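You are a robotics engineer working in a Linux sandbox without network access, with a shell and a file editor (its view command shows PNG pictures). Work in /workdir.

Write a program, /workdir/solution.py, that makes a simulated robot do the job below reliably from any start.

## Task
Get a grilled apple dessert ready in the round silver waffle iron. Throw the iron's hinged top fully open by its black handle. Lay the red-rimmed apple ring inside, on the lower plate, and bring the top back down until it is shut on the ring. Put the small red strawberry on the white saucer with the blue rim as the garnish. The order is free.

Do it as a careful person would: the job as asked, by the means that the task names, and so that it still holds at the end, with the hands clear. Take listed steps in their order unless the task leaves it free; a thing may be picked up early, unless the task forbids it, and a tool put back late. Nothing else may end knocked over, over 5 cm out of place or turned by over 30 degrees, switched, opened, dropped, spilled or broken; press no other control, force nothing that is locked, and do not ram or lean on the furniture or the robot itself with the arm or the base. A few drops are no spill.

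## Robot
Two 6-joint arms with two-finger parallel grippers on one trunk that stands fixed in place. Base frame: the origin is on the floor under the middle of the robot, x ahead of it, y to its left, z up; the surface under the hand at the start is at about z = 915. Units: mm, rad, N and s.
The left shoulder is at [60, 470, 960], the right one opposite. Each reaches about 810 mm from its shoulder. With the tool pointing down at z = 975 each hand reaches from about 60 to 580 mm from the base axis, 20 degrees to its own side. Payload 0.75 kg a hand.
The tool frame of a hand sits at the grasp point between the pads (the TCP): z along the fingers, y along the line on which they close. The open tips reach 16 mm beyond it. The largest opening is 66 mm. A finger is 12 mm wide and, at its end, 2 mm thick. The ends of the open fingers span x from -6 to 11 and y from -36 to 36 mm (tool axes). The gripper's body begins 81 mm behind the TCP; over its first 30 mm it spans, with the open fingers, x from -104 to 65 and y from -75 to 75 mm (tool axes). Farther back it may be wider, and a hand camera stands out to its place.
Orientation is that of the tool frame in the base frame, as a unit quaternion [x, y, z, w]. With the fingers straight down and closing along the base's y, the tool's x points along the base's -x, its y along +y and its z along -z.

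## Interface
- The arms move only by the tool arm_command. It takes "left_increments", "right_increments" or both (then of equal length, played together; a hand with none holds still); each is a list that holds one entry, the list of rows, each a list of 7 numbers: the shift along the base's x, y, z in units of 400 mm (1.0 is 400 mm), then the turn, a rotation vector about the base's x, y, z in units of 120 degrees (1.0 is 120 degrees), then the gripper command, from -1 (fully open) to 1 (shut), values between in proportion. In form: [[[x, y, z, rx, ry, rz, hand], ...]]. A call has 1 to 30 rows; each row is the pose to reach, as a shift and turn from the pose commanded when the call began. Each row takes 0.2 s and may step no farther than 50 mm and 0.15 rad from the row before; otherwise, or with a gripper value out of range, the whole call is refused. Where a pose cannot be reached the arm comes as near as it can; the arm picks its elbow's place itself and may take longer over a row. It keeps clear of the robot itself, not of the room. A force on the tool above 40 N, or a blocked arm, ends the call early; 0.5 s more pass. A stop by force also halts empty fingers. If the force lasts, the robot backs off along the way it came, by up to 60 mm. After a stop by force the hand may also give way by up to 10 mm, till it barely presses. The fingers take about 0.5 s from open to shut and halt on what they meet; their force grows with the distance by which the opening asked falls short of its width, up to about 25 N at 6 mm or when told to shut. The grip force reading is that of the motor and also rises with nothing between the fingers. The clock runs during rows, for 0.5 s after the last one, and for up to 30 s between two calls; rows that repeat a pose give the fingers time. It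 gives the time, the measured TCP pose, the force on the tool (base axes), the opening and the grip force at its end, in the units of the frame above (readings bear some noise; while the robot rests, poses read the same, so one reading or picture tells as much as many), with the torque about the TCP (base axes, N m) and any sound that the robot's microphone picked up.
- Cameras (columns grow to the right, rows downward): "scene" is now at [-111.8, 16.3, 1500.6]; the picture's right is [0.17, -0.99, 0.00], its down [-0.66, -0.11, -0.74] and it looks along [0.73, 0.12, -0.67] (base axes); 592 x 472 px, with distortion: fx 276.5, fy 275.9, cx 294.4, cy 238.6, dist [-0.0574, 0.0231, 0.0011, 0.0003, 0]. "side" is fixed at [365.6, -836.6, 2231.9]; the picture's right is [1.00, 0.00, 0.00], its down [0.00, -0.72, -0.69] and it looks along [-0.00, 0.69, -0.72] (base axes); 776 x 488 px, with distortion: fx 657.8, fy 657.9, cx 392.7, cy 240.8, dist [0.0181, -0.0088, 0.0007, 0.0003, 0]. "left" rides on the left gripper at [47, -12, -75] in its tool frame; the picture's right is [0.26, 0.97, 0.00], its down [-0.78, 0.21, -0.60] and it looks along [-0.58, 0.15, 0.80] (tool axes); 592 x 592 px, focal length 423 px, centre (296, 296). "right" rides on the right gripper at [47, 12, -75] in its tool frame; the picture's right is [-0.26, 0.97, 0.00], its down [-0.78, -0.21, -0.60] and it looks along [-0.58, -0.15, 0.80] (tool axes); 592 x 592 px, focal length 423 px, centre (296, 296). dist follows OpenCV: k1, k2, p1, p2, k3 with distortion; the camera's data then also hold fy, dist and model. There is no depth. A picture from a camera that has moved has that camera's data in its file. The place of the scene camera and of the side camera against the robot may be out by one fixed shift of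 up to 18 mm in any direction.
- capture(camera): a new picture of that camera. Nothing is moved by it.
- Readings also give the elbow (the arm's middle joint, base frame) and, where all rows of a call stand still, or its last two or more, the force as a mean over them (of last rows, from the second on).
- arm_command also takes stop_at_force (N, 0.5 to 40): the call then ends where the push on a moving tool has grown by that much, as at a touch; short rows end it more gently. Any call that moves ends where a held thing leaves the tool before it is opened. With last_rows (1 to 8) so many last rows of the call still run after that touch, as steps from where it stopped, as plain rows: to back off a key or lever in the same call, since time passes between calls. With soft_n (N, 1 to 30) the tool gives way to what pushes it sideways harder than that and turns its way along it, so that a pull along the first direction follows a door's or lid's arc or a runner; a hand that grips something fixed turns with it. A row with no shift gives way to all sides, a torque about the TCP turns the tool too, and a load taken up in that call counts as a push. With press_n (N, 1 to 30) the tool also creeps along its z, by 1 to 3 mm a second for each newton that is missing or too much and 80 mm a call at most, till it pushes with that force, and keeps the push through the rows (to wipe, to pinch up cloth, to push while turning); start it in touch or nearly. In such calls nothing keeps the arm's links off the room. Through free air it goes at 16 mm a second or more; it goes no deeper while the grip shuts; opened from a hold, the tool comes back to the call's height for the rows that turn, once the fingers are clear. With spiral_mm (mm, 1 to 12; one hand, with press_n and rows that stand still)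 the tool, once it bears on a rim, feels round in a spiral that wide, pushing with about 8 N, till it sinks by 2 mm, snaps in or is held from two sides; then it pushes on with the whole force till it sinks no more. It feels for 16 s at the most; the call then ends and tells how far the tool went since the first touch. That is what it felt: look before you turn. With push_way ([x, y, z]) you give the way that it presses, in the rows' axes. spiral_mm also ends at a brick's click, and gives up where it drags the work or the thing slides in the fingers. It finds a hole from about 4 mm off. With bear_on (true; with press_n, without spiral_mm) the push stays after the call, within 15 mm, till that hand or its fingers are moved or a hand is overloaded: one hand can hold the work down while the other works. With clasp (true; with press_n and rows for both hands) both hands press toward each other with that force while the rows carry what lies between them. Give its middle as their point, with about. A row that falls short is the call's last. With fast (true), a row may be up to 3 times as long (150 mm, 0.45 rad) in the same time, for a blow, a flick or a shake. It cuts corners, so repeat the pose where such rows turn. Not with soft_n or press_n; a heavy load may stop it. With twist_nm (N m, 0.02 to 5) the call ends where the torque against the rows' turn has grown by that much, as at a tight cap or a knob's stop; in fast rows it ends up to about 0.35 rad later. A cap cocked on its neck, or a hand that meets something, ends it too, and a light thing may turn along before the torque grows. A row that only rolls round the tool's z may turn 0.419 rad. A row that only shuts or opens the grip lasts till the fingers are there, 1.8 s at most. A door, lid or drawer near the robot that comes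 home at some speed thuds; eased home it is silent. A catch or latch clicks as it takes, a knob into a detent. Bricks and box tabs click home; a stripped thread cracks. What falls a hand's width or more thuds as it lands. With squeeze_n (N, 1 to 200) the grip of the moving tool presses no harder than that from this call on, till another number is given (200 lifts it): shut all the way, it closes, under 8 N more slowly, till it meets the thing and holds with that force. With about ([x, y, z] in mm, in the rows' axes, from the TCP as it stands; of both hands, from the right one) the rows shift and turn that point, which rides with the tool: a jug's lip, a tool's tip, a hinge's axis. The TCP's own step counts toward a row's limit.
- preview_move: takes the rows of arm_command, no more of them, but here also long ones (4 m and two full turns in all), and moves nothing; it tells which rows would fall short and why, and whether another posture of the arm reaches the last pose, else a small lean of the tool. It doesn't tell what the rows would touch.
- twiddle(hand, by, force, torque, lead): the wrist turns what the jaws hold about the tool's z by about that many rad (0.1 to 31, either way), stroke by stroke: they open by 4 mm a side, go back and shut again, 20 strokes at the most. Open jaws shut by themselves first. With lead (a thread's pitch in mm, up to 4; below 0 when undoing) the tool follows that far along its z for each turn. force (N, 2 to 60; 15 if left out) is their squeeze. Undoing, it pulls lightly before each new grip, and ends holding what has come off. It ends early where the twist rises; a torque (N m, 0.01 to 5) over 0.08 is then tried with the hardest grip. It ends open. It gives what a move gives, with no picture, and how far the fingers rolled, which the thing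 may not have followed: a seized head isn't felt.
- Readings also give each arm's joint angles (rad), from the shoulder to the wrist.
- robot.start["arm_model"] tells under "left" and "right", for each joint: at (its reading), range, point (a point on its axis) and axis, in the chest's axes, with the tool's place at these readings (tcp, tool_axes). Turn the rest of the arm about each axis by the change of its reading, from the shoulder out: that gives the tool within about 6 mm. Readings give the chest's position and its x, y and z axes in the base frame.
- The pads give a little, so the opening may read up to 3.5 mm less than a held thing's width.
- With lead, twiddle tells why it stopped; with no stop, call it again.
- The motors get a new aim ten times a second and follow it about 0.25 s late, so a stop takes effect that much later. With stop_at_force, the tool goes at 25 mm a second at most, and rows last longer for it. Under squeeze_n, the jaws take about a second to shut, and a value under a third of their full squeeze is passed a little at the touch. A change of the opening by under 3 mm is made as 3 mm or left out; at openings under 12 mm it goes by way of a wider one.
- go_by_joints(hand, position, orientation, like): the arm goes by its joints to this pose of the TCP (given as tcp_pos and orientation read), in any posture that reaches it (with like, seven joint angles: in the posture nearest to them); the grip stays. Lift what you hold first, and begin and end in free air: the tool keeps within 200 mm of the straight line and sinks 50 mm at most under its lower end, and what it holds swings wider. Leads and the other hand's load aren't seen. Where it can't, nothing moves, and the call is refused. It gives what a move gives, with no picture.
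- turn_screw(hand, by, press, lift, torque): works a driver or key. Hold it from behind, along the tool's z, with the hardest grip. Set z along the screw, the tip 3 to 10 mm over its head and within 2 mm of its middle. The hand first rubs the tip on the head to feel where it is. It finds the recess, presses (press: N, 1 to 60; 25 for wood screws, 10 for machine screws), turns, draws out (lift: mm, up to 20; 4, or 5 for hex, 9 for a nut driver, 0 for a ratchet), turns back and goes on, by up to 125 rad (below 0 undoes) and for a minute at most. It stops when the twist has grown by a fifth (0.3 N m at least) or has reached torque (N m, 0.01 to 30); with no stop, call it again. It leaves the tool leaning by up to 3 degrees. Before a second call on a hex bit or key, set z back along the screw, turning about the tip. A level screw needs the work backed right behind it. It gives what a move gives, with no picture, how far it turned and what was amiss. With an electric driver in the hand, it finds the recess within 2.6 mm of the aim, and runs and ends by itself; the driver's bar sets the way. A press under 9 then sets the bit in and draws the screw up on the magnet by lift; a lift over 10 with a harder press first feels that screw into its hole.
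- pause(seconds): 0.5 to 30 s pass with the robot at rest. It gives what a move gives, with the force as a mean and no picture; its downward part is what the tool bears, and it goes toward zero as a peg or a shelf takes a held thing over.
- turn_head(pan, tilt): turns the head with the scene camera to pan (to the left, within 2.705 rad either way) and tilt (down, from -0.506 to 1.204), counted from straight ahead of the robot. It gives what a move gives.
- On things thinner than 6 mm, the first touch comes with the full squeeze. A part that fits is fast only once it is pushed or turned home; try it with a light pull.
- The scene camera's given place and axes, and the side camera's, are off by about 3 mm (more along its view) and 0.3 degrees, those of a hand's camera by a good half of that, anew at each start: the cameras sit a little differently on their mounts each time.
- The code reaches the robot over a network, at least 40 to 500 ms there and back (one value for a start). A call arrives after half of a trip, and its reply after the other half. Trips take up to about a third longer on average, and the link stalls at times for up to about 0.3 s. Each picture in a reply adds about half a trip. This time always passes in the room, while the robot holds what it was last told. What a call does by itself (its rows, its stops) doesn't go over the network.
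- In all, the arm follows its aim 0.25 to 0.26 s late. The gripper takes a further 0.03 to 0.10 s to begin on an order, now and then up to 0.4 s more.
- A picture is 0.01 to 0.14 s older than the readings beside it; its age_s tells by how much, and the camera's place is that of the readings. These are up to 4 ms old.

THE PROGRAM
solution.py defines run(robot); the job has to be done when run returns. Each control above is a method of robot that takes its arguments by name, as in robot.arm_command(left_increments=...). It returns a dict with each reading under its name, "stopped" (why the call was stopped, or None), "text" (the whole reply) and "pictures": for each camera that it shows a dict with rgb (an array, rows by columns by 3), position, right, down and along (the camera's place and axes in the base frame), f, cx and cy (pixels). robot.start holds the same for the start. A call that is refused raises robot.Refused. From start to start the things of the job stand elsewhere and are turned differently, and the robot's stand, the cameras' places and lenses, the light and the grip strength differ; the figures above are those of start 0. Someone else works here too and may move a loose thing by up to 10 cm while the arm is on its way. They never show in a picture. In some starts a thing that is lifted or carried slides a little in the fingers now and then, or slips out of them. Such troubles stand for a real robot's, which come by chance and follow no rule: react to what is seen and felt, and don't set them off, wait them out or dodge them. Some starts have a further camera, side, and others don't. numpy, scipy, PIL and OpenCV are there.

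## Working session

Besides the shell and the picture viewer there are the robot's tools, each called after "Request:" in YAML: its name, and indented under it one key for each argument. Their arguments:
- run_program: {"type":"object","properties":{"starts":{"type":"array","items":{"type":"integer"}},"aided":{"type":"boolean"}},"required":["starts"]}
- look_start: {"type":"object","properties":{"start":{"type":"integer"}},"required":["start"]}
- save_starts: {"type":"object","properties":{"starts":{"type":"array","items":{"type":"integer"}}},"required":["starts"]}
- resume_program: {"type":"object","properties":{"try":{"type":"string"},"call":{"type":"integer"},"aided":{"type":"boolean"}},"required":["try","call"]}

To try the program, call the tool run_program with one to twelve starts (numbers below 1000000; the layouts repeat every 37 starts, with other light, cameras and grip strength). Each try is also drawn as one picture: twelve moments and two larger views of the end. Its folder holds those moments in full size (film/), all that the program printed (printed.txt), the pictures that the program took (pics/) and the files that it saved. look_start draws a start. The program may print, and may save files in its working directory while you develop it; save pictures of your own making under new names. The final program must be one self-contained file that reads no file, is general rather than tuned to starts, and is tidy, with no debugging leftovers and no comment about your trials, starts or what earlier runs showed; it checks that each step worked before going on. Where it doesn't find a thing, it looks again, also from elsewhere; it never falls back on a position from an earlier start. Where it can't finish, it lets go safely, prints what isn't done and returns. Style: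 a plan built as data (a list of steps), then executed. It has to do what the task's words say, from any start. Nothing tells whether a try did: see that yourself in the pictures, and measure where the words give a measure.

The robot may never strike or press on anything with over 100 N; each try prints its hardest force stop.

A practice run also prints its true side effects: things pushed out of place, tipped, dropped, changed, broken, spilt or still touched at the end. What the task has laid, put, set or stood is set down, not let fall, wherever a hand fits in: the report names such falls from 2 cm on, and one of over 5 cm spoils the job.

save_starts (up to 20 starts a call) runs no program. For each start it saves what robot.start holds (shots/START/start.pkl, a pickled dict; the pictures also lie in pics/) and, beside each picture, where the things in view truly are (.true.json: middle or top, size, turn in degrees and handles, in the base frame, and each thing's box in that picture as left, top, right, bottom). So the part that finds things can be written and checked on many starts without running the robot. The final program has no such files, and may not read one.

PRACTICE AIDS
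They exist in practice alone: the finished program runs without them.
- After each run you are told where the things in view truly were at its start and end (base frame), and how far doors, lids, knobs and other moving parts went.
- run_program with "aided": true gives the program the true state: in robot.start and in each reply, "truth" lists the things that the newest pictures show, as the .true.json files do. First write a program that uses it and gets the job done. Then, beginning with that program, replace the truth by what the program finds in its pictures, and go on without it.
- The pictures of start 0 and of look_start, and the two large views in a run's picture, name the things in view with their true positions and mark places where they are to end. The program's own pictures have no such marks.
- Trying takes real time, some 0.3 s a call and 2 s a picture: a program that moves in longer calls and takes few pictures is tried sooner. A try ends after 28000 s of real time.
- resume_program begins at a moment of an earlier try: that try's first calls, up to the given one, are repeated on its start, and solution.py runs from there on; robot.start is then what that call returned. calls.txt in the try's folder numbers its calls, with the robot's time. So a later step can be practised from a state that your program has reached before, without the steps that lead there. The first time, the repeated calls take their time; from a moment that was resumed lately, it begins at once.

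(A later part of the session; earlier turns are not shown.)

View /workdir/dev/m1.png

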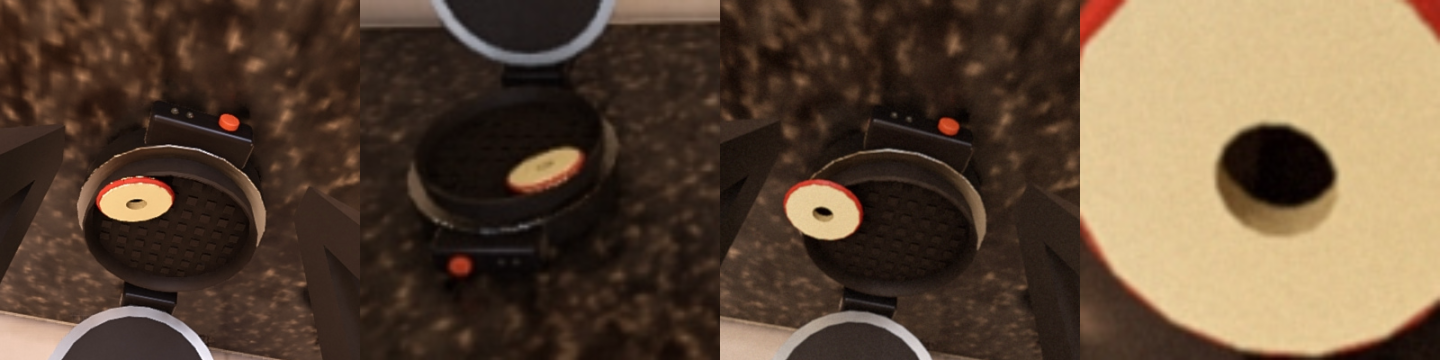

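```bash
cd /workdir; ls; wc -l src/*.py; cat dev/build.sh; cat src/p3_job.py
```

```text
dev
pics
runs
shots
solution.py
src
start0
   36 src/faults.py
   47 src/harness.py
  479 src/p1_core.py
  206 src/p2_find.py
  586 src/p3_job.py
   37 src/x1.py
   31 src/x2.py
   48 src/x3.py
 1470 total
cd /workdir/src; cat p1_core.py p2_find.py p3_job.py harness.py > ../solution.py; python3 -c "import ast;ast.parse(open('../solution.py').read())"; date


# ------------------------------------------------------------------------------------------ skills

# short, gap: how far the fingertips stay before the thing's middle and above its foot;
# widths: the openings that mean it is held.
Food = namedtuple("Food", "name find short gap opening widths most_tilt")
BERRY = Food("strawberry", find_berry, -2.5, 4.0, 46.0, (20, 37), 50)
RING = Food("apple ring", find_ring, 19.5, 1.7, FULLY_OPEN, (50, 65.2), 16)
Load = namedtuple("Load", "hand food origin tilt")

GENTLE, FIRM = 4.5, 15.0
LEAST_TILT = 12
HOVER, CARRY_HEIGHT = 60.0, 30.0
ROOM = {"iron": 190.0, "saucer": 135.0, "ring": 90.0}

# The ring is wider than the jaws, so they take it by a chord of its rim.
TRIAL_SHORT, TRIAL_OPENING, TRIAL_HELD = 22.3, 54.0, 57.8
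RING_CHORD, CHORD_SLOPE = 61.8, 0.65

# The handle is held from above up to HALF_WAY, and from the front beyond it.
# From UPRIGHT on the lid stands by itself, and the fingertips push the bar to its stop.
LEVEL = np.array([[0, 0, 1.0], [-1, 0, 0], [0, -1, 0]])
HALF_WAY, NEAR_UPRIGHT, UPRIGHT = 52.0, 86.0, 92.0
BAR_DEPTH, AGAINST_BAR = 7.5, 15.0
AROUND_BAR, LOOSE_ON_BAR, BEHIND_BAR, BAR_WIDTHS = 32.0, 23.0, 9.0, (10, 22)


def tip_pose(spot, heading, tilt, short, gap):
    """The pose that has the fingertips so far short of a spot and so far above it."""
    axes = attitude(heading, tilt)
    tips = spot - short * turn("z", heading)[:, 0] + (gap + TIP_HALF_WIDTH * np.sin(np.radians(tilt))) * UP
    return tips - TIP * axes[:, 2], axes


def grip_pose(hand, food, foot, tilt):
    return tip_pose(foot, hand.heading(foot), tilt, food.short, food.gap)


def tilt_for(hand, short, *spots):
    """The least tilt with which the hand reaches the spots and can hover over them."""
    for tilt in range(LEAST_TILT, 90, 2):
        poses = [tip_pose(spot, hand.heading(spot), tilt, short, 0) for spot in spots]
        if all(hand.reaches(position - back * axes[:, 2], axes) for position, axes in poses for back in (0, HOVER)):
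            break
    return tilt


class Job:
    """The robot's skills, and what it has last seen of the things."""

    def __init__(self, robot):
        self.robot = robot
        self.survey = Survey()
        self.hands = [Hand(robot, side, self.survey) for side in ("left", "right")]
        self.left = self.hands[0]
        self.places = {}
        self.lid_angle = 0.0
        self.bar_error = np.zeros(3)
        self.load = None
        self.on_handle = None

    # Getting about and searching

    def travel(self, hand, position, axes, height=COUNTER + 170):
        """Goes to a pose; if it is far, by a way that is no lower than that height."""
        start, start_axes = hand.pose
        if apart(start, position) > 110:
            if start[2] < height - 15:
                hand.move(hand.within_reach(np.r_[start[:2], height], start_axes), start_axes)
            if position[2] < height - 15:
                hand.move(hand.within_reach(np.r_[position[:2], height], axes), axes)
        hand.move(hand.within_reach(position, axes), axes)

    def park(self, hand):
        place = hand.chain.shoulder + [160, 70 * np.sign(hand.chain.shoulder[1]), 220]
        if np.linalg.norm(hand.pose[0] - place) > 40:
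            self.travel(hand, place, attitude(0, 0))

    def clear_hands(self):
        for hand in self.hands:
            self.park(hand)

    def scene(self):
        return View(self.robot.capture(camera="scene")["pictures"]["scene"])

    def overview(self):
        self.clear_hands()
        return self.survey.corrected(self.scene())

    def views(self):
        """Ever more views of the counter: from the head, then from the hands as they pass over it."""
        yield self.overview()
        for hand in self.hands:
            side = np.sign(hand.chain.shoulder[1])
            hand.fingers(FULLY_OPEN)
            for y, heading in ((600, 0), (400, 0), (220, 0), (200, -35)):
                self.travel(hand, np.array([300, side * y, COUNTER + 270]), attitude(side * heading, 0))
                yield hand.look()
            self.park(hand)
        yield self.overview()

    def search(self, **finders):
        """Notes the places of the named things."""
        for view in self.views():
            for name, find in list(finders.items()):
                place = find(view)
                note("search", name, place)
                if place is not None:
                    self.places[name] = place
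                    del finders[name]
            if not finders:
                return
        raise Setback(f"the {' and the '.join(finders)} can't be found")

    def free_spot(self, start, suits, others):
        """The nearest spot on the counter that suits, with room from the other things there and on the way."""
        spots = lattice(np.arange(min(start[0], 370), 560, 10), np.arange(-300, 700, 10), [COUNTER])
        for name in set(others) & set(self.places):
            ways = np.linspace(start, spots, 12)[..., :2] - self.places[name][:2]
            gaps = np.linalg.norm(ways, axis=-1)
            spots = spots[(gaps[-1] > ROOM[name] + 10) & (gaps.min(0) >= np.minimum(gaps[0], ROOM[name]) - 1)]
        for spot in sorted(spots, key=lambda spot: apart(spot, start)):
            if suits(spot):
                return spot
        raise Setback("there is no free spot within reach")

    # Taking and putting down

    def close_in(self, hand, food, foot, tilt):
        """Comes to hover over a thing, looking at it on the way; gives its exact place."""
        hand.fingers(FULLY_OPEN)
        for back in (150, HOVER):
            position, axes = grip_pose(hand, food, foot, tilt)
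            self.travel(hand, position - back * axes[:, 2], axes)
            seen = food.find(hand.look(), foot[2])
            note("close in", seen)
            if seen is None or apart(seen, foot) > 25:
                raise Setback(f"the {food.name} is no longer where it was")
            foot = seen
        return foot

    def check_load(self):
        hand, food = self.load[:2]
        if not food.widths[0] < hand.width < food.widths[1]:
            raise Setback(f"the {food.name} isn't in the fingers")

    def lift(self, load):
        self.load = load
        self.check_load()
        position, axes = load.hand.pose
        load.hand.move(position - CARRY_HEIGHT * axes[:, 2] / -axes[2, 2], axes, pace=8)
        self.check_load()

    def carry(self, foot, tilt, via=()):
        """Takes the load to where it has its foot at that point, by way of the other points."""
        hand, food = self.load[:2]
        poses = [grip_pose(hand, food, point, tilt) for point in (*via, foot)]
        *corners, end = (hand.within_reach(*pose) for pose in poses)
        hand.move(end, poses[-1][1], pace=20, via=corners)
        self.check_load()

    def let_go(self, hand, opening):
        """Opens the fingers; an order so near their opening that it is left out is made larger by a squeeze."""
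        if hand.fingers(opening) < opening - 0.9:
            hand.fingers(0, 2 * GENTLE)
            hand.fingers(opening)

    def set_down(self, foot, tilt):
        hand, food = self.load[:2]
        position, axes = grip_pose(hand, food, foot, tilt)
        hand.settle(position + 12 * UP, axes, pace=10, within=3)
        hand.move(position, axes, pace=3)
        self.let_go(hand, food.opening)
        self.load = None
        hand.move(position - HOVER * axes[:, 2], axes, pace=8)

    # The strawberry

    def is_garnished(self):
        def find_anywhere(view):
            garnish = find_garnish(view, self.places["saucer"]) if "saucer" in self.places else None
            return find_berry(view) if garnish is None else garnish

        self.places.pop("saucer", None)
        self.search(saucer=find_saucer, strawberry=find_anywhere)
        return apart(self.places["strawberry"], self.places["saucer"]) < 45

    def grasp_berry(self, hand, foot, tilt):
        foot = self.close_in(hand, BERRY, foot, tilt)
        position, axes = grip_pose(hand, BERRY, foot, tilt)
        hand.fingers(BERRY.opening)
        hand.settle(position - 30 * axes[:, 2], axes, pace=12, within=2)
        hand.settle(position, axes, pace=4, within=2)
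        hand.fingers(0, GENTLE)
        self.lift(Load(hand, BERRY, foot, tilt))

    def follow_saucer(self, hand, tilt):
        """Carries the strawberry over the saucer, wherever that now is; gives the tilt that this takes."""
        for _ in range(4):
            saucer = self.places["saucer"]
            needed = max(tilt, tilt_for(hand, BERRY.short, saucer))
            if needed > min(tilt + 10, BERRY.most_tilt):
                break
            self.carry(saucer + 46 * UP, needed)
            seen = find_saucer(hand.look(), saucer)
            if seen is None:
                seen = find_saucer(self.survey.corrected(self.scene()))
            note("saucer", seen)
            if seen is None:
                break
            self.places["saucer"] = seen
            if apart(seen, saucer) < 15:
                return needed
        raise Setback("the saucer is no longer where it was")

    def garnish(self):
        """Takes the strawberry to the saucer or, if no hand reaches both, to where the other hand gets it."""
        berry, saucer = self.places["strawberry"], self.places["saucer"]

        def best_hand(*spots):
            tilts = {hand: tilt_for(hand, BERRY.short, *spots) for hand in self.hands}
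            return min(tilts.items(), key=lambda item: item[1])

        hand, tilt = best_hand(berry, saucer)
        (giver, first_tilt), (taker, _) = best_hand(berry), best_hand(saucer)
        note("garnish", hand.side, tilt)
        if tilt <= 42 or giver is taker:
            self.grasp_berry(hand, berry, min(tilt, BERRY.most_tilt))
            tilt = self.follow_saucer(hand, self.load.tilt)
            self.set_down(self.places["saucer"] + SAUCER_WELL * UP, tilt)
        else:
            self.note_ring(self.overview())
            spot = self.free_spot(
                berry, lambda spot: all(tilt_for(hand, BERRY.short, spot) <= 30 for hand in self.hands), ROOM)
            tilt = int(np.clip(first_tilt, 30, BERRY.most_tilt))
            self.grasp_berry(giver, berry, tilt)
            self.carry(spot + CARRY_HEIGHT * UP, tilt)
            giver.look()
            self.set_down(spot, tilt)

    # The ring

    def plate(self):
        return np.r_[self.places["iron"][:2], PLATE]

    def note_ring(self, view, floor=COUNTER):
        self.places.pop("ring", None)
        ring = find_ring(view, floor)
        if ring is not None and (floor == COUNTER or apart(ring, self.plate()) < 110):
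            self.places["ring"] = ring

    def is_loaded(self):
        self.note_ring(self.view_iron(), PLATE)
        note("loaded", self.places.get("ring"))
        return "ring" in self.places and apart(self.places["ring"], self.plate()) < 30

    def slide_ring(self, ring, goal):
        """Draws the ring toward the goal, with the fingertips on its face."""
        direction = (goal - ring) / apart(goal, ring)
        touch = ring + 15 * direction + RING_HEIGHT * UP
        stroke = min(apart(goal, ring) + 5, 130) * direction
        tilts = {hand: tilt_for(hand, 0, touch, touch + stroke) for hand in self.hands}
        hand = min(tilts, key=tilts.get)
        tilt = int(np.clip(tilts[hand], 20, 50))
        touch += self.close_in(hand, RING, ring, tilt) - ring
        hand.fingers(0, GENTLE)
        position, axes = tip_pose(touch, hand.heading(touch), tilt, 0, -5)
        hand.settle(position + 16 * UP, axes, pace=12, within=2.5)
        hand.follow([(position + 16 * (1 - share) * UP, axes) for share in eased(6)], loaded=True)
        hand.follow([(position + share * stroke, axes) for share in eased(16)], loaded=True)
        hand.move(hand.within_reach(position + stroke + 40 * UP, axes), axes, pace=10)

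    def bring_ring_near(self):
        """Slides the ring till it lies free and near enough for the left hand's grip; gives its place."""
        def near_enough(spot, spare=4):
            return tilt_for(self.left, RING.short, spot) <= RING.most_tilt - spare

        def find_beside_iron(view):
            ring = find_ring(view)
            return None if ring is None or apart(ring, self.plate()) < 115 else ring

        for _ in range(5):
            self.search(ring=find_beside_iron)
            ring = self.places["ring"]
            others = {"iron", "saucer"} & set(self.places)
            if near_enough(ring, 0) and all(apart(ring, self.places[name]) > ROOM[name] - 15 for name in others):
                return ring
            self.slide_ring(ring, self.free_spot(ring, near_enough, others))
        raise Setback("the apple ring can't be brought within reach")

    def grasp_ring(self, ring, tilt):
        """Tries a shallow grip from several sides till the rim holds in it, then takes a deeper one there."""
        hand = self.left
        ring = self.close_in(hand, RING, ring, tilt)
        bearing = hand.heading(ring)
        for swing in (-9, 9, 0, 18, -4, 14):
            position, axes = tip_pose(ring, bearing + swing, tilt, TRIAL_SHORT, RING.gap)
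            ahead = turn("z", bearing + swing)[:, 0]
            hand.move(position - 5 * ahead + 12 * UP, axes, pace=12)
            hand.move(position - 5 * ahead, axes, pace=3)
            hand.settle(position, axes, pace=2, within=1.3)
            first = hand.fingers(TRIAL_OPENING, GENTLE)
            width = hand.wait(1.5)
            note("trial", round(bearing + swing), first, width)
            hand.fingers(FULLY_OPEN)
            if width > TRIAL_HELD and first - width < 0.35:
                deeper = hand.pose[0] + (RING_CHORD - width) / CHORD_SLOPE * ahead
                hand.settle(np.r_[deeper[:2], position[2]], axes, pace=2, within=1.3)
                hand.fingers(0, GENTLE)
                self.lift(Load(hand, RING, ring, tilt))
                return
            hand.move(position - 8 * ahead + 30 * UP, axes, pace=8)
            ring = find_ring(hand.look())
            if ring is None:
                break
        raise Setback("the fingers get no hold on the apple ring")

    def ramp(self, spot):
        """The foot and the top of the rise by which a ring is carried from a spot over the iron's rim."""
        middle = self.places["iron"][:2]
        distance = apart(spot, middle)
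        return [np.r_[middle + min(1, radius / distance) * (spot[:2] - middle), level]
                for radius, level in ((210, COUNTER + CARRY_HEIGHT), (152, OVER_RIM))]

    def load_iron(self):
        if self.lid_angle < UPRIGHT:
            self.open_lid()
        elif "ring" in self.places:
            self.slide_ring(self.places["ring"], self.plate())
        else:
            ring = self.bring_ring_near()
            tilt = tilt_for(self.left, RING.short, ring, self.plate())
            self.grasp_ring(ring, tilt)
            self.carry(iron_points(self.places["iron"], [-40, 0, OVER_RIM])[0, 0], tilt, via=self.ramp(ring))
            if not shows_raised_lid(self.left.look(), self.places["iron"], self.lid_angle):
                raise Setback("the iron is no longer where it was")
            note("lid shows", shows_raised_lid.score)
            self.set_down(self.plate(), tilt)

    # The lid

    def view_iron(self):
        """Finds the iron's pose and its lid's angle in a hand picture from in front of it; gives that."""
        def find_pose(view):
            found = find_iron(view)
            return found and found[0]

        for _ in range(3):
            if "iron" not in self.places:
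                self.search(iron=find_pose)
            iron = self.places.pop("iron")
            self.travel(self.left, iron_points(iron, [-245, -40, 1185])[0, 0], attitude(iron[2], 10))
            self.left.fingers(FULLY_OPEN)
            view = self.left.look()
            found = find_iron(view)
            note("iron", found, find_iron.score)
            if found:
                self.places["iron"], self.lid_angle = found
                self.bar_error = np.zeros(3)
                if apart(found[0], iron) < 30:
                    return view
        raise Setback("the iron can't be made out from close by")

    def is_open(self):
        if not self.faces_bar():
            self.view_iron()
        if self.lid_angle > NEAR_UPRIGHT:
            self.view_bar()
        return self.lid_angle > WIDE_OPEN - 2.2

    def is_shut(self):
        self.view_iron()
        return self.lid_angle == 0

    def bar_at(self, lid_angle):
        share = np.interp(lid_angle, [HALF_WAY, UPRIGHT], [0, 1])
        return iron_points(self.places["iron"], BAR, lid_angle)[0, 0] + share * self.bar_error

    def handle_axes(self, pitch):
        """Fingers above and below the bar, swung out of the arm's plane so that the wrist stays bent."""
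        iron = self.places["iron"]
        bearing = self.left.heading(iron_points(iron, BAR, WIDE_OPEN)[0, 0]) - iron[2]
        side = 1 if bearing < 0 else -1
        swing = bearing + side * (13.5 + np.degrees(self.survey.errors("left")[4]))
        return turn("z", iron[2]) @ turn("y", pitch) @ turn("z", swing) @ LEVEL * [-side, -side, 1]

    def handle_pose(self, lid_angle, from_front, back=0.0):
        """The pose of the hand on the bar, or that far back; from the front it is as steep as its reach allows."""
        bar = self.bar_at(lid_angle)
        for pitch in np.arange(10, -14.1, -0.5) if from_front else [np.interp(lid_angle, [0, HALF_WAY], [38, 48])]:
            axes = self.handle_axes(pitch)
            if self.left.reaches(bar - BAR_DEPTH * axes[:, 2], axes):
                break
        return bar - (BAR_DEPTH + back) * axes[:, 2], axes

    def faces_bar(self):
        return "iron" in self.places and np.linalg.norm(self.left.pose[0] - self.bar_at(self.lid_angle)) < 65

    def view_bar(self):
        """Measures the raised handle from just in front of it."""
        self.left.fingers(AROUND_BAR)
        if not self.faces_bar():
            self.travel(self.left, *self.handle_pose(self.lid_angle, True, 140))
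        self.left.move(*self.handle_pose(self.lid_angle, True, 36), pace=12)
        bar = find_bar(self.left.look(), self.places["iron"], self.lid_angle)
        note("bar", bar, find_bar.score)
        if bar is None:
            raise Setback("the handle isn't where it should be")
        self.lid_angle = lid_angle_at(self.places["iron"], bar)
        self.bar_error = bar - iron_points(self.places["iron"], BAR, self.lid_angle)[0, 0]
        note("angle", self.lid_angle, self.bar_error)

    def view_button(self):
        """Makes sure by its button that the shut iron still stands where it was seen."""
        position, axes = self.handle_pose(0, False, 75)
        self.travel(self.left, position + 40 * axes[:, 0], axes)
        expected = iron_points(self.places["iron"], BUTTON)[0, 0]
        gaps = [apart(button, expected) for button in find_buttons(self.left.look())]
        note("button", gaps)
        if min(gaps, default=np.inf) > 10:
            raise Setback("the iron is no longer where it was")

    def check_bar(self):
        if not BAR_WIDTHS[0] < self.left.width < BAR_WIDTHS[1]:
            self.on_handle = None
            raise Setback("the handle isn't in the fingers")

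    def grip_bar(self, from_front):
        self.left.fingers(0, FIRM)
        self.on_handle = "front" if from_front else "above"
        self.check_bar()

    def take_handle(self):
        from_front = self.lid_angle > 0
        if from_front:
            self.view_bar()
        else:
            self.view_button()
            self.left.fingers(AROUND_BAR)
            self.left.settle(*self.handle_pose(0, False, 25), pace=12, within=3)
        self.left.settle(*self.handle_pose(self.lid_angle, from_front), pace=6, within=3.5)
        self.grip_bar(from_front)

    def swing_lid(self, end):
        """Takes the held handle along its arc."""
        angles = self.lid_angle + (end - self.lid_angle) * eased(int(abs(end - self.lid_angle) / 2.2) + 5)
        self.left.follow([self.handle_pose(angle, self.on_handle == "front") for angle in angles], loaded=True)
        self.lid_angle = end
        self.check_bar()

    def change_grip(self, from_front):
        """Turns the hand about the bar, which rests between the loosened fingers meanwhile."""
        self.left.fingers(LOOSE_ON_BAR)
        start, (end, end_axes) = self.handle_pose(HALF_WAY, not from_front), self.handle_pose(HALF_WAY, from_front)
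        spin = vector(end_axes @ start[1].T)
        self.left.follow([(start[0] + (end - start[0] + 4 * UP) * share, matrix(spin * share) @ start[1])
                          for share in eased(12)], loaded=True)
        self.grip_bar(from_front)

    def leave_handle(self, back):
        from_front, self.on_handle = self.on_handle == "front", None
        self.left.fingers(AROUND_BAR)
        self.left.move(*self.handle_pose(self.lid_angle, from_front, back), pace=8)

    def push_lid_home(self):
        """Pushes the bar of the upright lid to its stop, cradled by the nearly shut fingertips."""
        self.left.fingers(BEHIND_BAR)
        self.left.settle(*self.handle_pose(self.lid_angle, True, AGAINST_BAR + 6), pace=6, within=2.5)
        angles = self.lid_angle + (WIDE_OPEN + 0.7 - self.lid_angle) * eased(12)
        self.left.follow([self.handle_pose(angle, True, AGAINST_BAR) for angle in angles], loaded=True)
        self.lid_angle = WIDE_OPEN
        self.left.move(*self.handle_pose(WIDE_OPEN, True, AGAINST_BAR + 15), pace=4)

    def open_lid(self):
        if self.lid_angle < NEAR_UPRIGHT or not self.faces_bar():
            self.take_handle()
            if self.on_handle == "above":
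                self.swing_lid(HALF_WAY)
                self.change_grip(True)
            self.swing_lid(UPRIGHT)
            self.leave_handle(25)
            self.view_bar()
        self.push_lid_home()

    def lower_lid(self):
        if self.on_handle == "front":
            self.swing_lid(HALF_WAY)
            self.change_grip(False)
        self.swing_lid(0.5)
        self.leave_handle(70)

    def shut_lid(self):
        self.take_handle()
        self.lower_lid()

    # Beginning, mishaps and end

    def has_bearings(self):
        return len(self.survey.matched_at) == len(self.hands)

    def get_bearings(self):
        """Takes the scene picture that the hand pictures are matched with, and one of these for each hand."""
        self.clear_hands()
        self.survey.reference = self.scene()
        for hand in self.hands:
            for place in ([], [330, 330, 1150], [330, 150, 1120]):
                if place and hand.side not in self.survey.matched_at:
                    self.travel(hand, np.array(place) * [1, np.sign(hand.chain.shoulder[1]), 1], attitude(0, 0))
                if hand.side not in self.survey.matched_at:
                    hand.look()

    def put_back(self):
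        """Returns what a hand still holds to where it came from; a lid that would fall is lowered."""
        if self.load:
            self.check_load()
            hand, food, origin, tilt = self.load
            over_iron = food is RING and apart(hand.pose[0], self.plate()) < 160
            self.carry(origin + CARRY_HEIGHT * UP, tilt, via=self.ramp(origin)[::-1] if over_iron else [])
            self.set_down(origin, tilt)
        if self.on_handle:
            position, axes = self.left.pose
            self.lid_angle = lid_angle_at(self.places["iron"], position + BAR_DEPTH * axes[:, 2])
            self.check_bar()
            if self.lid_angle < NEAR_UPRIGHT:
                self.lower_lid()

    def is_clear(self, hand):
        return apart(hand.pose[0], hand.chain.shoulder) < 220

    def hands_are_clear(self):
        return all(self.is_clear(hand) for hand in self.hands)

    def withdraw(self, hand):
        if not self.is_clear(hand):
            hand.fingers(max(hand.opening, min(FULLY_OPEN, hand.width + 15)))
            position, axes = hand.pose
            hand.move(hand.within_reach(position - 70 * axes[:, 2], axes), axes, pace=10)

    def recover(self):
        """After a mishap, frees the hands and gets them clear."""
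        for action, *arguments in [(self.put_back,)] + [(self.withdraw, hand) for hand in self.hands]:
            try:
                action(*arguments)
            except (Setback, self.robot.Refused) as trouble:
                print(f"While getting clear: {trouble}")
        self.load = self.on_handle = None


# -------------------------------------------------------------------------------------------- plan

Step = namedtuple("Step", "aim do done needs")
PLAN = [
    Step("find the bearings", Job.get_bearings, Job.has_bearings, None),
    Step("put the strawberry on the saucer", Job.garnish, Job.is_garnished, "find the bearings"),
    Step("throw the iron open", Job.open_lid, Job.is_open, "find the bearings"),
    Step("lay the ring on the plate", Job.load_iron, Job.is_loaded, "throw the iron open"),
    Step("shut the iron on the ring", Job.shut_lid, Job.is_shut, "lay the ring on the plate"),
    Step("see that the strawberry is still on the saucer", Job.garnish, Job.is_garnished,
         "put the strawberry on the saucer"),
    Step("take the hands away", Job.clear_hands, Job.hands_are_clear, None),
]
ATTEMPTS = 6


def carry_out(job, step):
    """Works at a step till its check passes; tells whether it did."""
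    for attempts_left in range(ATTEMPTS, -1, -1):
        try:
            if step.done(job):
                return True
            if attempts_left:
                step.do(job)
        except (Setback, job.robot.Refused) as trouble:
            print(f"To {step.aim}: {trouble}")
            note("TROUBLE", trouble)
            job.recover()
    return False


def run(robot):
    job, undone = Job(robot), []
    for step in PLAN:
        if step.needs in undone or not carry_out(job, step):
            undone.append(step.aim)
    print("Not done: " + "; ".join(undone) if undone else "The dessert is ready.")
```

```bash
cd /workdir; cat src/p2_find.py
```

```text
# ----------------------------------------------------------------------------------------- finding

RING_FACE, RING_HEIGHT = 34.8, 8.0
SAUCER_RADIUS, SAUCER_HEIGHT, SAUCER_WELL = 70.0, 23.0, 9.0
BERRY_MIDDLE = 13.0

# The iron, from the middle of its plate: x toward the hinge, z from the floor.
HINGE = np.array([109.0, 0.0, 992.0])
BAR = np.array([-146.0, 0.0, 997.0])
BUTTON = np.array([-132.5, 22.0, 940.0])
HANDLE_RADIUS, HANDLE_HALF, HANDLE_BEND = 8.0, 35.0, 10.0
PLATE, OVER_RIM = 966.0, 997.0
WIDE_OPEN = 100.0

# Circles on the lid that show as edges: its bright top when shut, its dark plate when raised.
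LidEdge = namedtuple("LidEdge", "middle radius arc bright_side lid_angle leeway")
SHUT_EDGE = LidEdge((-4.5, 0, 1005), 101.0, 120, -1, 0, 0)
RAISED_EDGE = LidEdge((-1, 0, 984), 88.5, 176, 1, 72, 32)

Spot = namedtuple("Spot", "place area slimness")


def circle(radius, degrees):
    angles = np.radians(degrees)
    return radius * np.c_[np.cos(angles), np.sin(angles), np.zeros(len(angles))]


def on_counter(point):
    return 230 < point[0] < 720 and abs(point[1]) < 800


def redness(view):
    red, green, blue = cv2.split(cv2.GaussianBlur(view.rgb, (0, 0), 0.6))
    return ((red > 90) & (red > 2.05 * np.maximum(green, blue))).astype(np.uint8)


def red_spots(view, z):
    """The red patches that are wholly in sight, taken to be at the level z; areas are in square mm."""
    count, labels = cv2.connectedComponents(redness(view))
    border = cv2.erode(view.clear.astype(np.uint8), np.ones((3, 3), np.uint8), borderValue=0) == 0
    spots = []
    for label in set(range(1, count)) - set(np.unique(labels[border])):
        outline = cv2.findContours((labels == label).astype(np.uint8), cv2.RETR_EXTERNAL, cv2.CHAIN_APPROX_NONE)[0]
        filled = cv2.drawContours(np.zeros(labels.shape, np.uint8), outline, -1, 1, cv2.FILLED)
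        pixels = np.argwhere(filled)[:, ::-1]
        if len(pixels) < 6:
            continue
        place = view.on_level(pixels.mean(0), z)[0]
        rays = view.rays(pixels)
        spread = np.linalg.eigvalsh(np.cov((rays / np.linalg.norm(rays, axis=1, keepdims=True)).T))
        angle = (np.linalg.norm(rays, axis=1) ** -3).sum() / (view.lens[0, 0] * view.lens[1, 1])
        spots.append(Spot(place, angle * ((place - view.position) ** 2).sum(), np.sqrt(spread[2] / (spread[1] + 1e-9))))
    return [spot for spot in spots if on_counter(spot.place)]


def pale_discs(view, z, radius):
    """Pale discs of that radius at the level z: the share of their edge that is seen, and their middles."""
    pale = cv2.GaussianBlur(view.rgb[..., 1:].max(2), (0, 0), 0.6) > 120
    inside = cv2.erode(view.clear.astype(np.uint8), np.ones((5, 5), np.uint8), borderValue=0) > 0
    outlines, family = cv2.findContours((pale & view.clear).astype(np.uint8), cv2.RETR_CCOMP, cv2.CHAIN_APPROX_NONE)
    discs, chance = [], np.random.default_rng(0)
    for outline, (*_, parent) in zip(outlines, family[0] if outlines else []):
        pixels = outline[:, 0][inside[outline[:, 0, 1], outline[:, 0, 0]]]
        if len(pixels) < 25 or parent >= 0:
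            continue
        edge = view.on_level(pixels[::1 + len(pixels) // 400], z)[:, :2]
        a, b = edge[chance.integers(len(edge), size=(2, 300))]
        chord = np.linalg.norm(b - a, axis=1, keepdims=True) + 1e-6
        rise = np.sqrt(np.maximum(radius ** 2 - chord ** 2 / 4, 0))
        middles = (a + b) / 2 + rise * (b - a)[:, ::-1] * [1, -1] / chord
        slack = 0.06 * radius + np.linalg.norm(np.r_[np.median(edge, 0), z] - view.position) / view.lens[0, 0]
        misses = np.linalg.norm(edge - middles[:, None], axis=2) - radius
        middle = middles[(abs(misses) < slack).sum(1).argmax()]
        for _ in range(5):
            spokes = edge - middle
            lengths = np.linalg.norm(spokes, axis=1) + 1e-6
            on = abs(lengths - radius) < slack
            middle = middle + np.linalg.lstsq(spokes[on] / lengths[on, None], lengths[on] - radius, rcond=None)[0]
        share = len(set(np.degrees(np.arctan2(*spokes[on].T)) // 15)) / 24
        middle = np.r_[middle, z]
        face, seen = view.sample(pale.astype(np.float32), middle + circle(0.75 * radius, np.arange(0, 360, 10))[None])
        if on_counter(middle) and on.mean() > 0.5 and seen.any() and face[seen].mean() > 0.8:
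            discs.append((share, middle))
    return sorted(discs, key=lambda disc: -disc[0])


def find_saucer(view, expected=None):
    """The middle of the saucer, on the counter: a white disc of the right size, empty or not."""
    view = copy.copy(view)
    view.clear = view.clear & (cv2.dilate(redness(view), np.ones((7, 7), np.uint8)) == 0)
    guesses = [middle for share, middle in pale_discs(view, COUNTER + SAUCER_HEIGHT, SAUCER_RADIUS) if share >= 0.25]
    for middle in guesses + ([] if expected is None else [expected + SAUCER_HEIGHT * UP]):
        margin = 1.5 + np.linalg.norm(middle - view.position) / view.lens[0, 0]
        face, inner, outer = (circle(SAUCER_RADIUS + beyond, np.arange(0, 360, 4)) for beyond in (-18, -margin, margin))
        middle, score = summit(lambda tried: view.contrast(tried[:, None] + inner, tried[:, None] + outer).mean(1),
                               middle, [12, 12, 0], [1.5, 1.5, 1], rounds=2)
        colours, seen = view.sample(view.rgb, middle + face[None])
        edge_seen = view.sample(view.shade, middle + outer[None])[1].mean()
        find_saucer.score = score, edge_seen
        if score > max(0.12, 0.45 * edge_seen) and np.median(colours[seen][:, 2] / (colours[seen][:, 0] + 1)) > 0.6:
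            return middle - SAUCER_HEIGHT * UP
    return None


def find_ring(view, floor=COUNTER):
    """The middle of the ring's underside, if it lies at that level: a pale face, a red skin and a hole."""
    for share, middle in pale_discs(view, floor + RING_HEIGHT, RING_FACE):
        rounds = middle + np.stack([circle(r, np.arange(0, 360, 10)) for r in np.arange(4, 40.0)])
        colours, seen = view.sample(view.rgb, rounds)
        red = seen & (colours[..., 0] > 1.7 * colours[..., 1]) & (colours[..., 0] > 80)
        if share >= 0.5 and red[28:].any(0).sum() >= 5 and colours[0, :, 1].min() < 0.7 * np.median(colours[18, :, 1]):
            return middle - RING_HEIGHT * UP
    return None


def find_berry(view, floor=COUNTER):
    """The middle of the strawberry's foot, if it stands at that level."""
    spots = [spot for spot in red_spots(view, floor + BERRY_MIDDLE) if 450 < spot.area < 1150 and spot.slimness < 1.6]
    return min(spots, key=lambda spot: abs(spot.area - 750)).place - BERRY_MIDDLE * UP if spots else None


def find_garnish(view, saucer):
    """The strawberry's foot if it is on the saucer, whose white makes it look smaller from afar."""
    for spot in red_spots(view, COUNTER + SAUCER_WELL + BERRY_MIDDLE):
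        if 200 < spot.area < 1150 and spot.slimness < 1.6 and apart(spot.place, saucer) < SAUCER_RADIUS:
            return spot.place - BERRY_MIDDLE * UP
    return None


def iron_points(poses, points, lid_angles=0.0):
    """Points of the iron for poses (x, y, heading); with lid angles, points that ride on the lid."""
    poses, points = np.atleast_2d(poses), np.atleast_2d(points) - HINGE
    swing, heading = np.radians(np.reshape(lid_angles, (-1, 1))), np.radians(poses[:, 2:3])
    x = HINGE[0] + points[:, 0] * np.cos(swing) + points[:, 2] * np.sin(swing)
    z = HINGE[2] - points[:, 0] * np.sin(swing) + points[:, 2] * np.cos(swing)
    return np.stack(np.broadcast_arrays(poses[:, 0:1] + x * np.cos(heading) - points[:, 1] * np.sin(heading),
                                        poses[:, 1:2] + x * np.sin(heading) + points[:, 1] * np.cos(heading), z), -1)


def find_buttons(view):
    return [spot.place for spot in red_spots(view, BUTTON[2]) if 60 < spot.area < 420]


def fit_iron(view, button, edge):
    """How well that edge of the lid shows, and the iron's pose and lid angle for which it does best."""
    pixel = np.linalg.norm(button - view.position) / view.lens[0, 0]
    bright, dark = (edge.middle + circle(edge.radius + side * edge.bright_side * (1 + pixel),
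                                         np.linspace(-edge.arc, edge.arc, 60)) for side in (1, -1))

    def poses(tried):
        headings = tried[:, :3] * [0, 0, 1]
        return headings + (button - iron_points(headings, BUTTON)[:, 0] + tried[:, :3]) * [1, 1, 0]

    def score(tried):
        sides = (iron_points(poses(tried), points, tried[:, 3]) for points in (bright, dark))
        return view.contrast(*sides).mean(1) - 0.01 * (tried[:, :2] ** 2).sum(1) / (1 + pixel) ** 2

    best, best_score = summit(score, [0, 0, 0, edge.lid_angle], [3, 3, 45, edge.leeway], [3, 3, 1, 2])
    return best_score, poses(best[None])[0], best[3]


def find_iron(view):
    """The iron's pose (x, y, heading) and its lid's angle, from the orange button and the lid's edge."""
    fits = [fit_iron(view, button, edge) for button in find_buttons(view) for edge in (SHUT_EDGE, RAISED_EDGE)]
    find_iron.score = [round(float(fit[0]), 2) for fit in fits]
    score, *found = max(fits, key=lambda fit: fit[0], default=[0])
    return found if score > 0.35 else None


def shows_raised_lid(view, iron, lid_angle):
    """Whether the lower part of the lid's bright rim is in the picture where it should be."""
    rim, plate = (iron_points(iron, RAISED_EDGE.middle + circle(RAISED_EDGE.radius + beyond, np.arange(-50, 51, 2)),
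                              lid_angle) for beyond in (6, -8))
    contrast = view.contrast(rim, plate)
    shows_raised_lid.score = np.count_nonzero(contrast), (contrast > 0.4).sum()
    return (contrast > 0.4).sum() > max(10, 0.6 * np.count_nonzero(contrast))


def handle_outline(view, iron, lid_angle, beyond):
    """Points along both sides of the handle as the view sees it, so far beyond its surface."""
    bend = circle(HANDLE_BEND, np.linspace(180, 90, 6)) + [HANDLE_BEND, HANDLE_HALF - HANDLE_BEND, 0]
    half = np.vstack([np.linspace([0, 2, 0], bend[0], 8, endpoint=False), bend,
                      np.linspace(bend[-1], [30, HANDLE_HALF, 0], 8)[1:]])
    line = iron_points(iron, BAR + np.vstack([half[::-1] * [1, -1, 1], half]), lid_angle)[0]
    sides = np.cross(np.gradient(line, axis=0), line - view.position)
    sides *= (HANDLE_RADIUS + beyond) / np.linalg.norm(sides, axis=1, keepdims=True)
    return np.vstack([line + sides, line - sides])


def find_bar(view, iron, lid_angle):
    """The middle of the raised handle's bar, from its dark outline; it is near that lid angle's place."""
    shift = np.zeros(3)
    for beyond, span, step in ((3.0, 24, 2.0), (1.0, 3, 0.5)):
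        outer, inner = (handle_outline(view, iron, lid_angle, side * beyond) for side in (1, -1))
        shift, score = summit(lambda tried: view.contrast(outer + tried[:, None], inner + tried[:, None]).mean(1),
                              shift, [span] * 3, [step] * 3, rounds=2)
    find_bar.score = score
    return iron_points(iron, BAR, lid_angle)[0, 0] + shift if score > 0.25 else None


def lid_angle_at(iron, bar):
    """The lid's angle that brings the bar nearest to that place."""
    angles = np.arange(-5, WIDE_OPEN + 8, 0.1)
    return angles[np.linalg.norm(iron_points(iron, BAR, angles)[:, 0] - bar, axis=1).argmin()]
```

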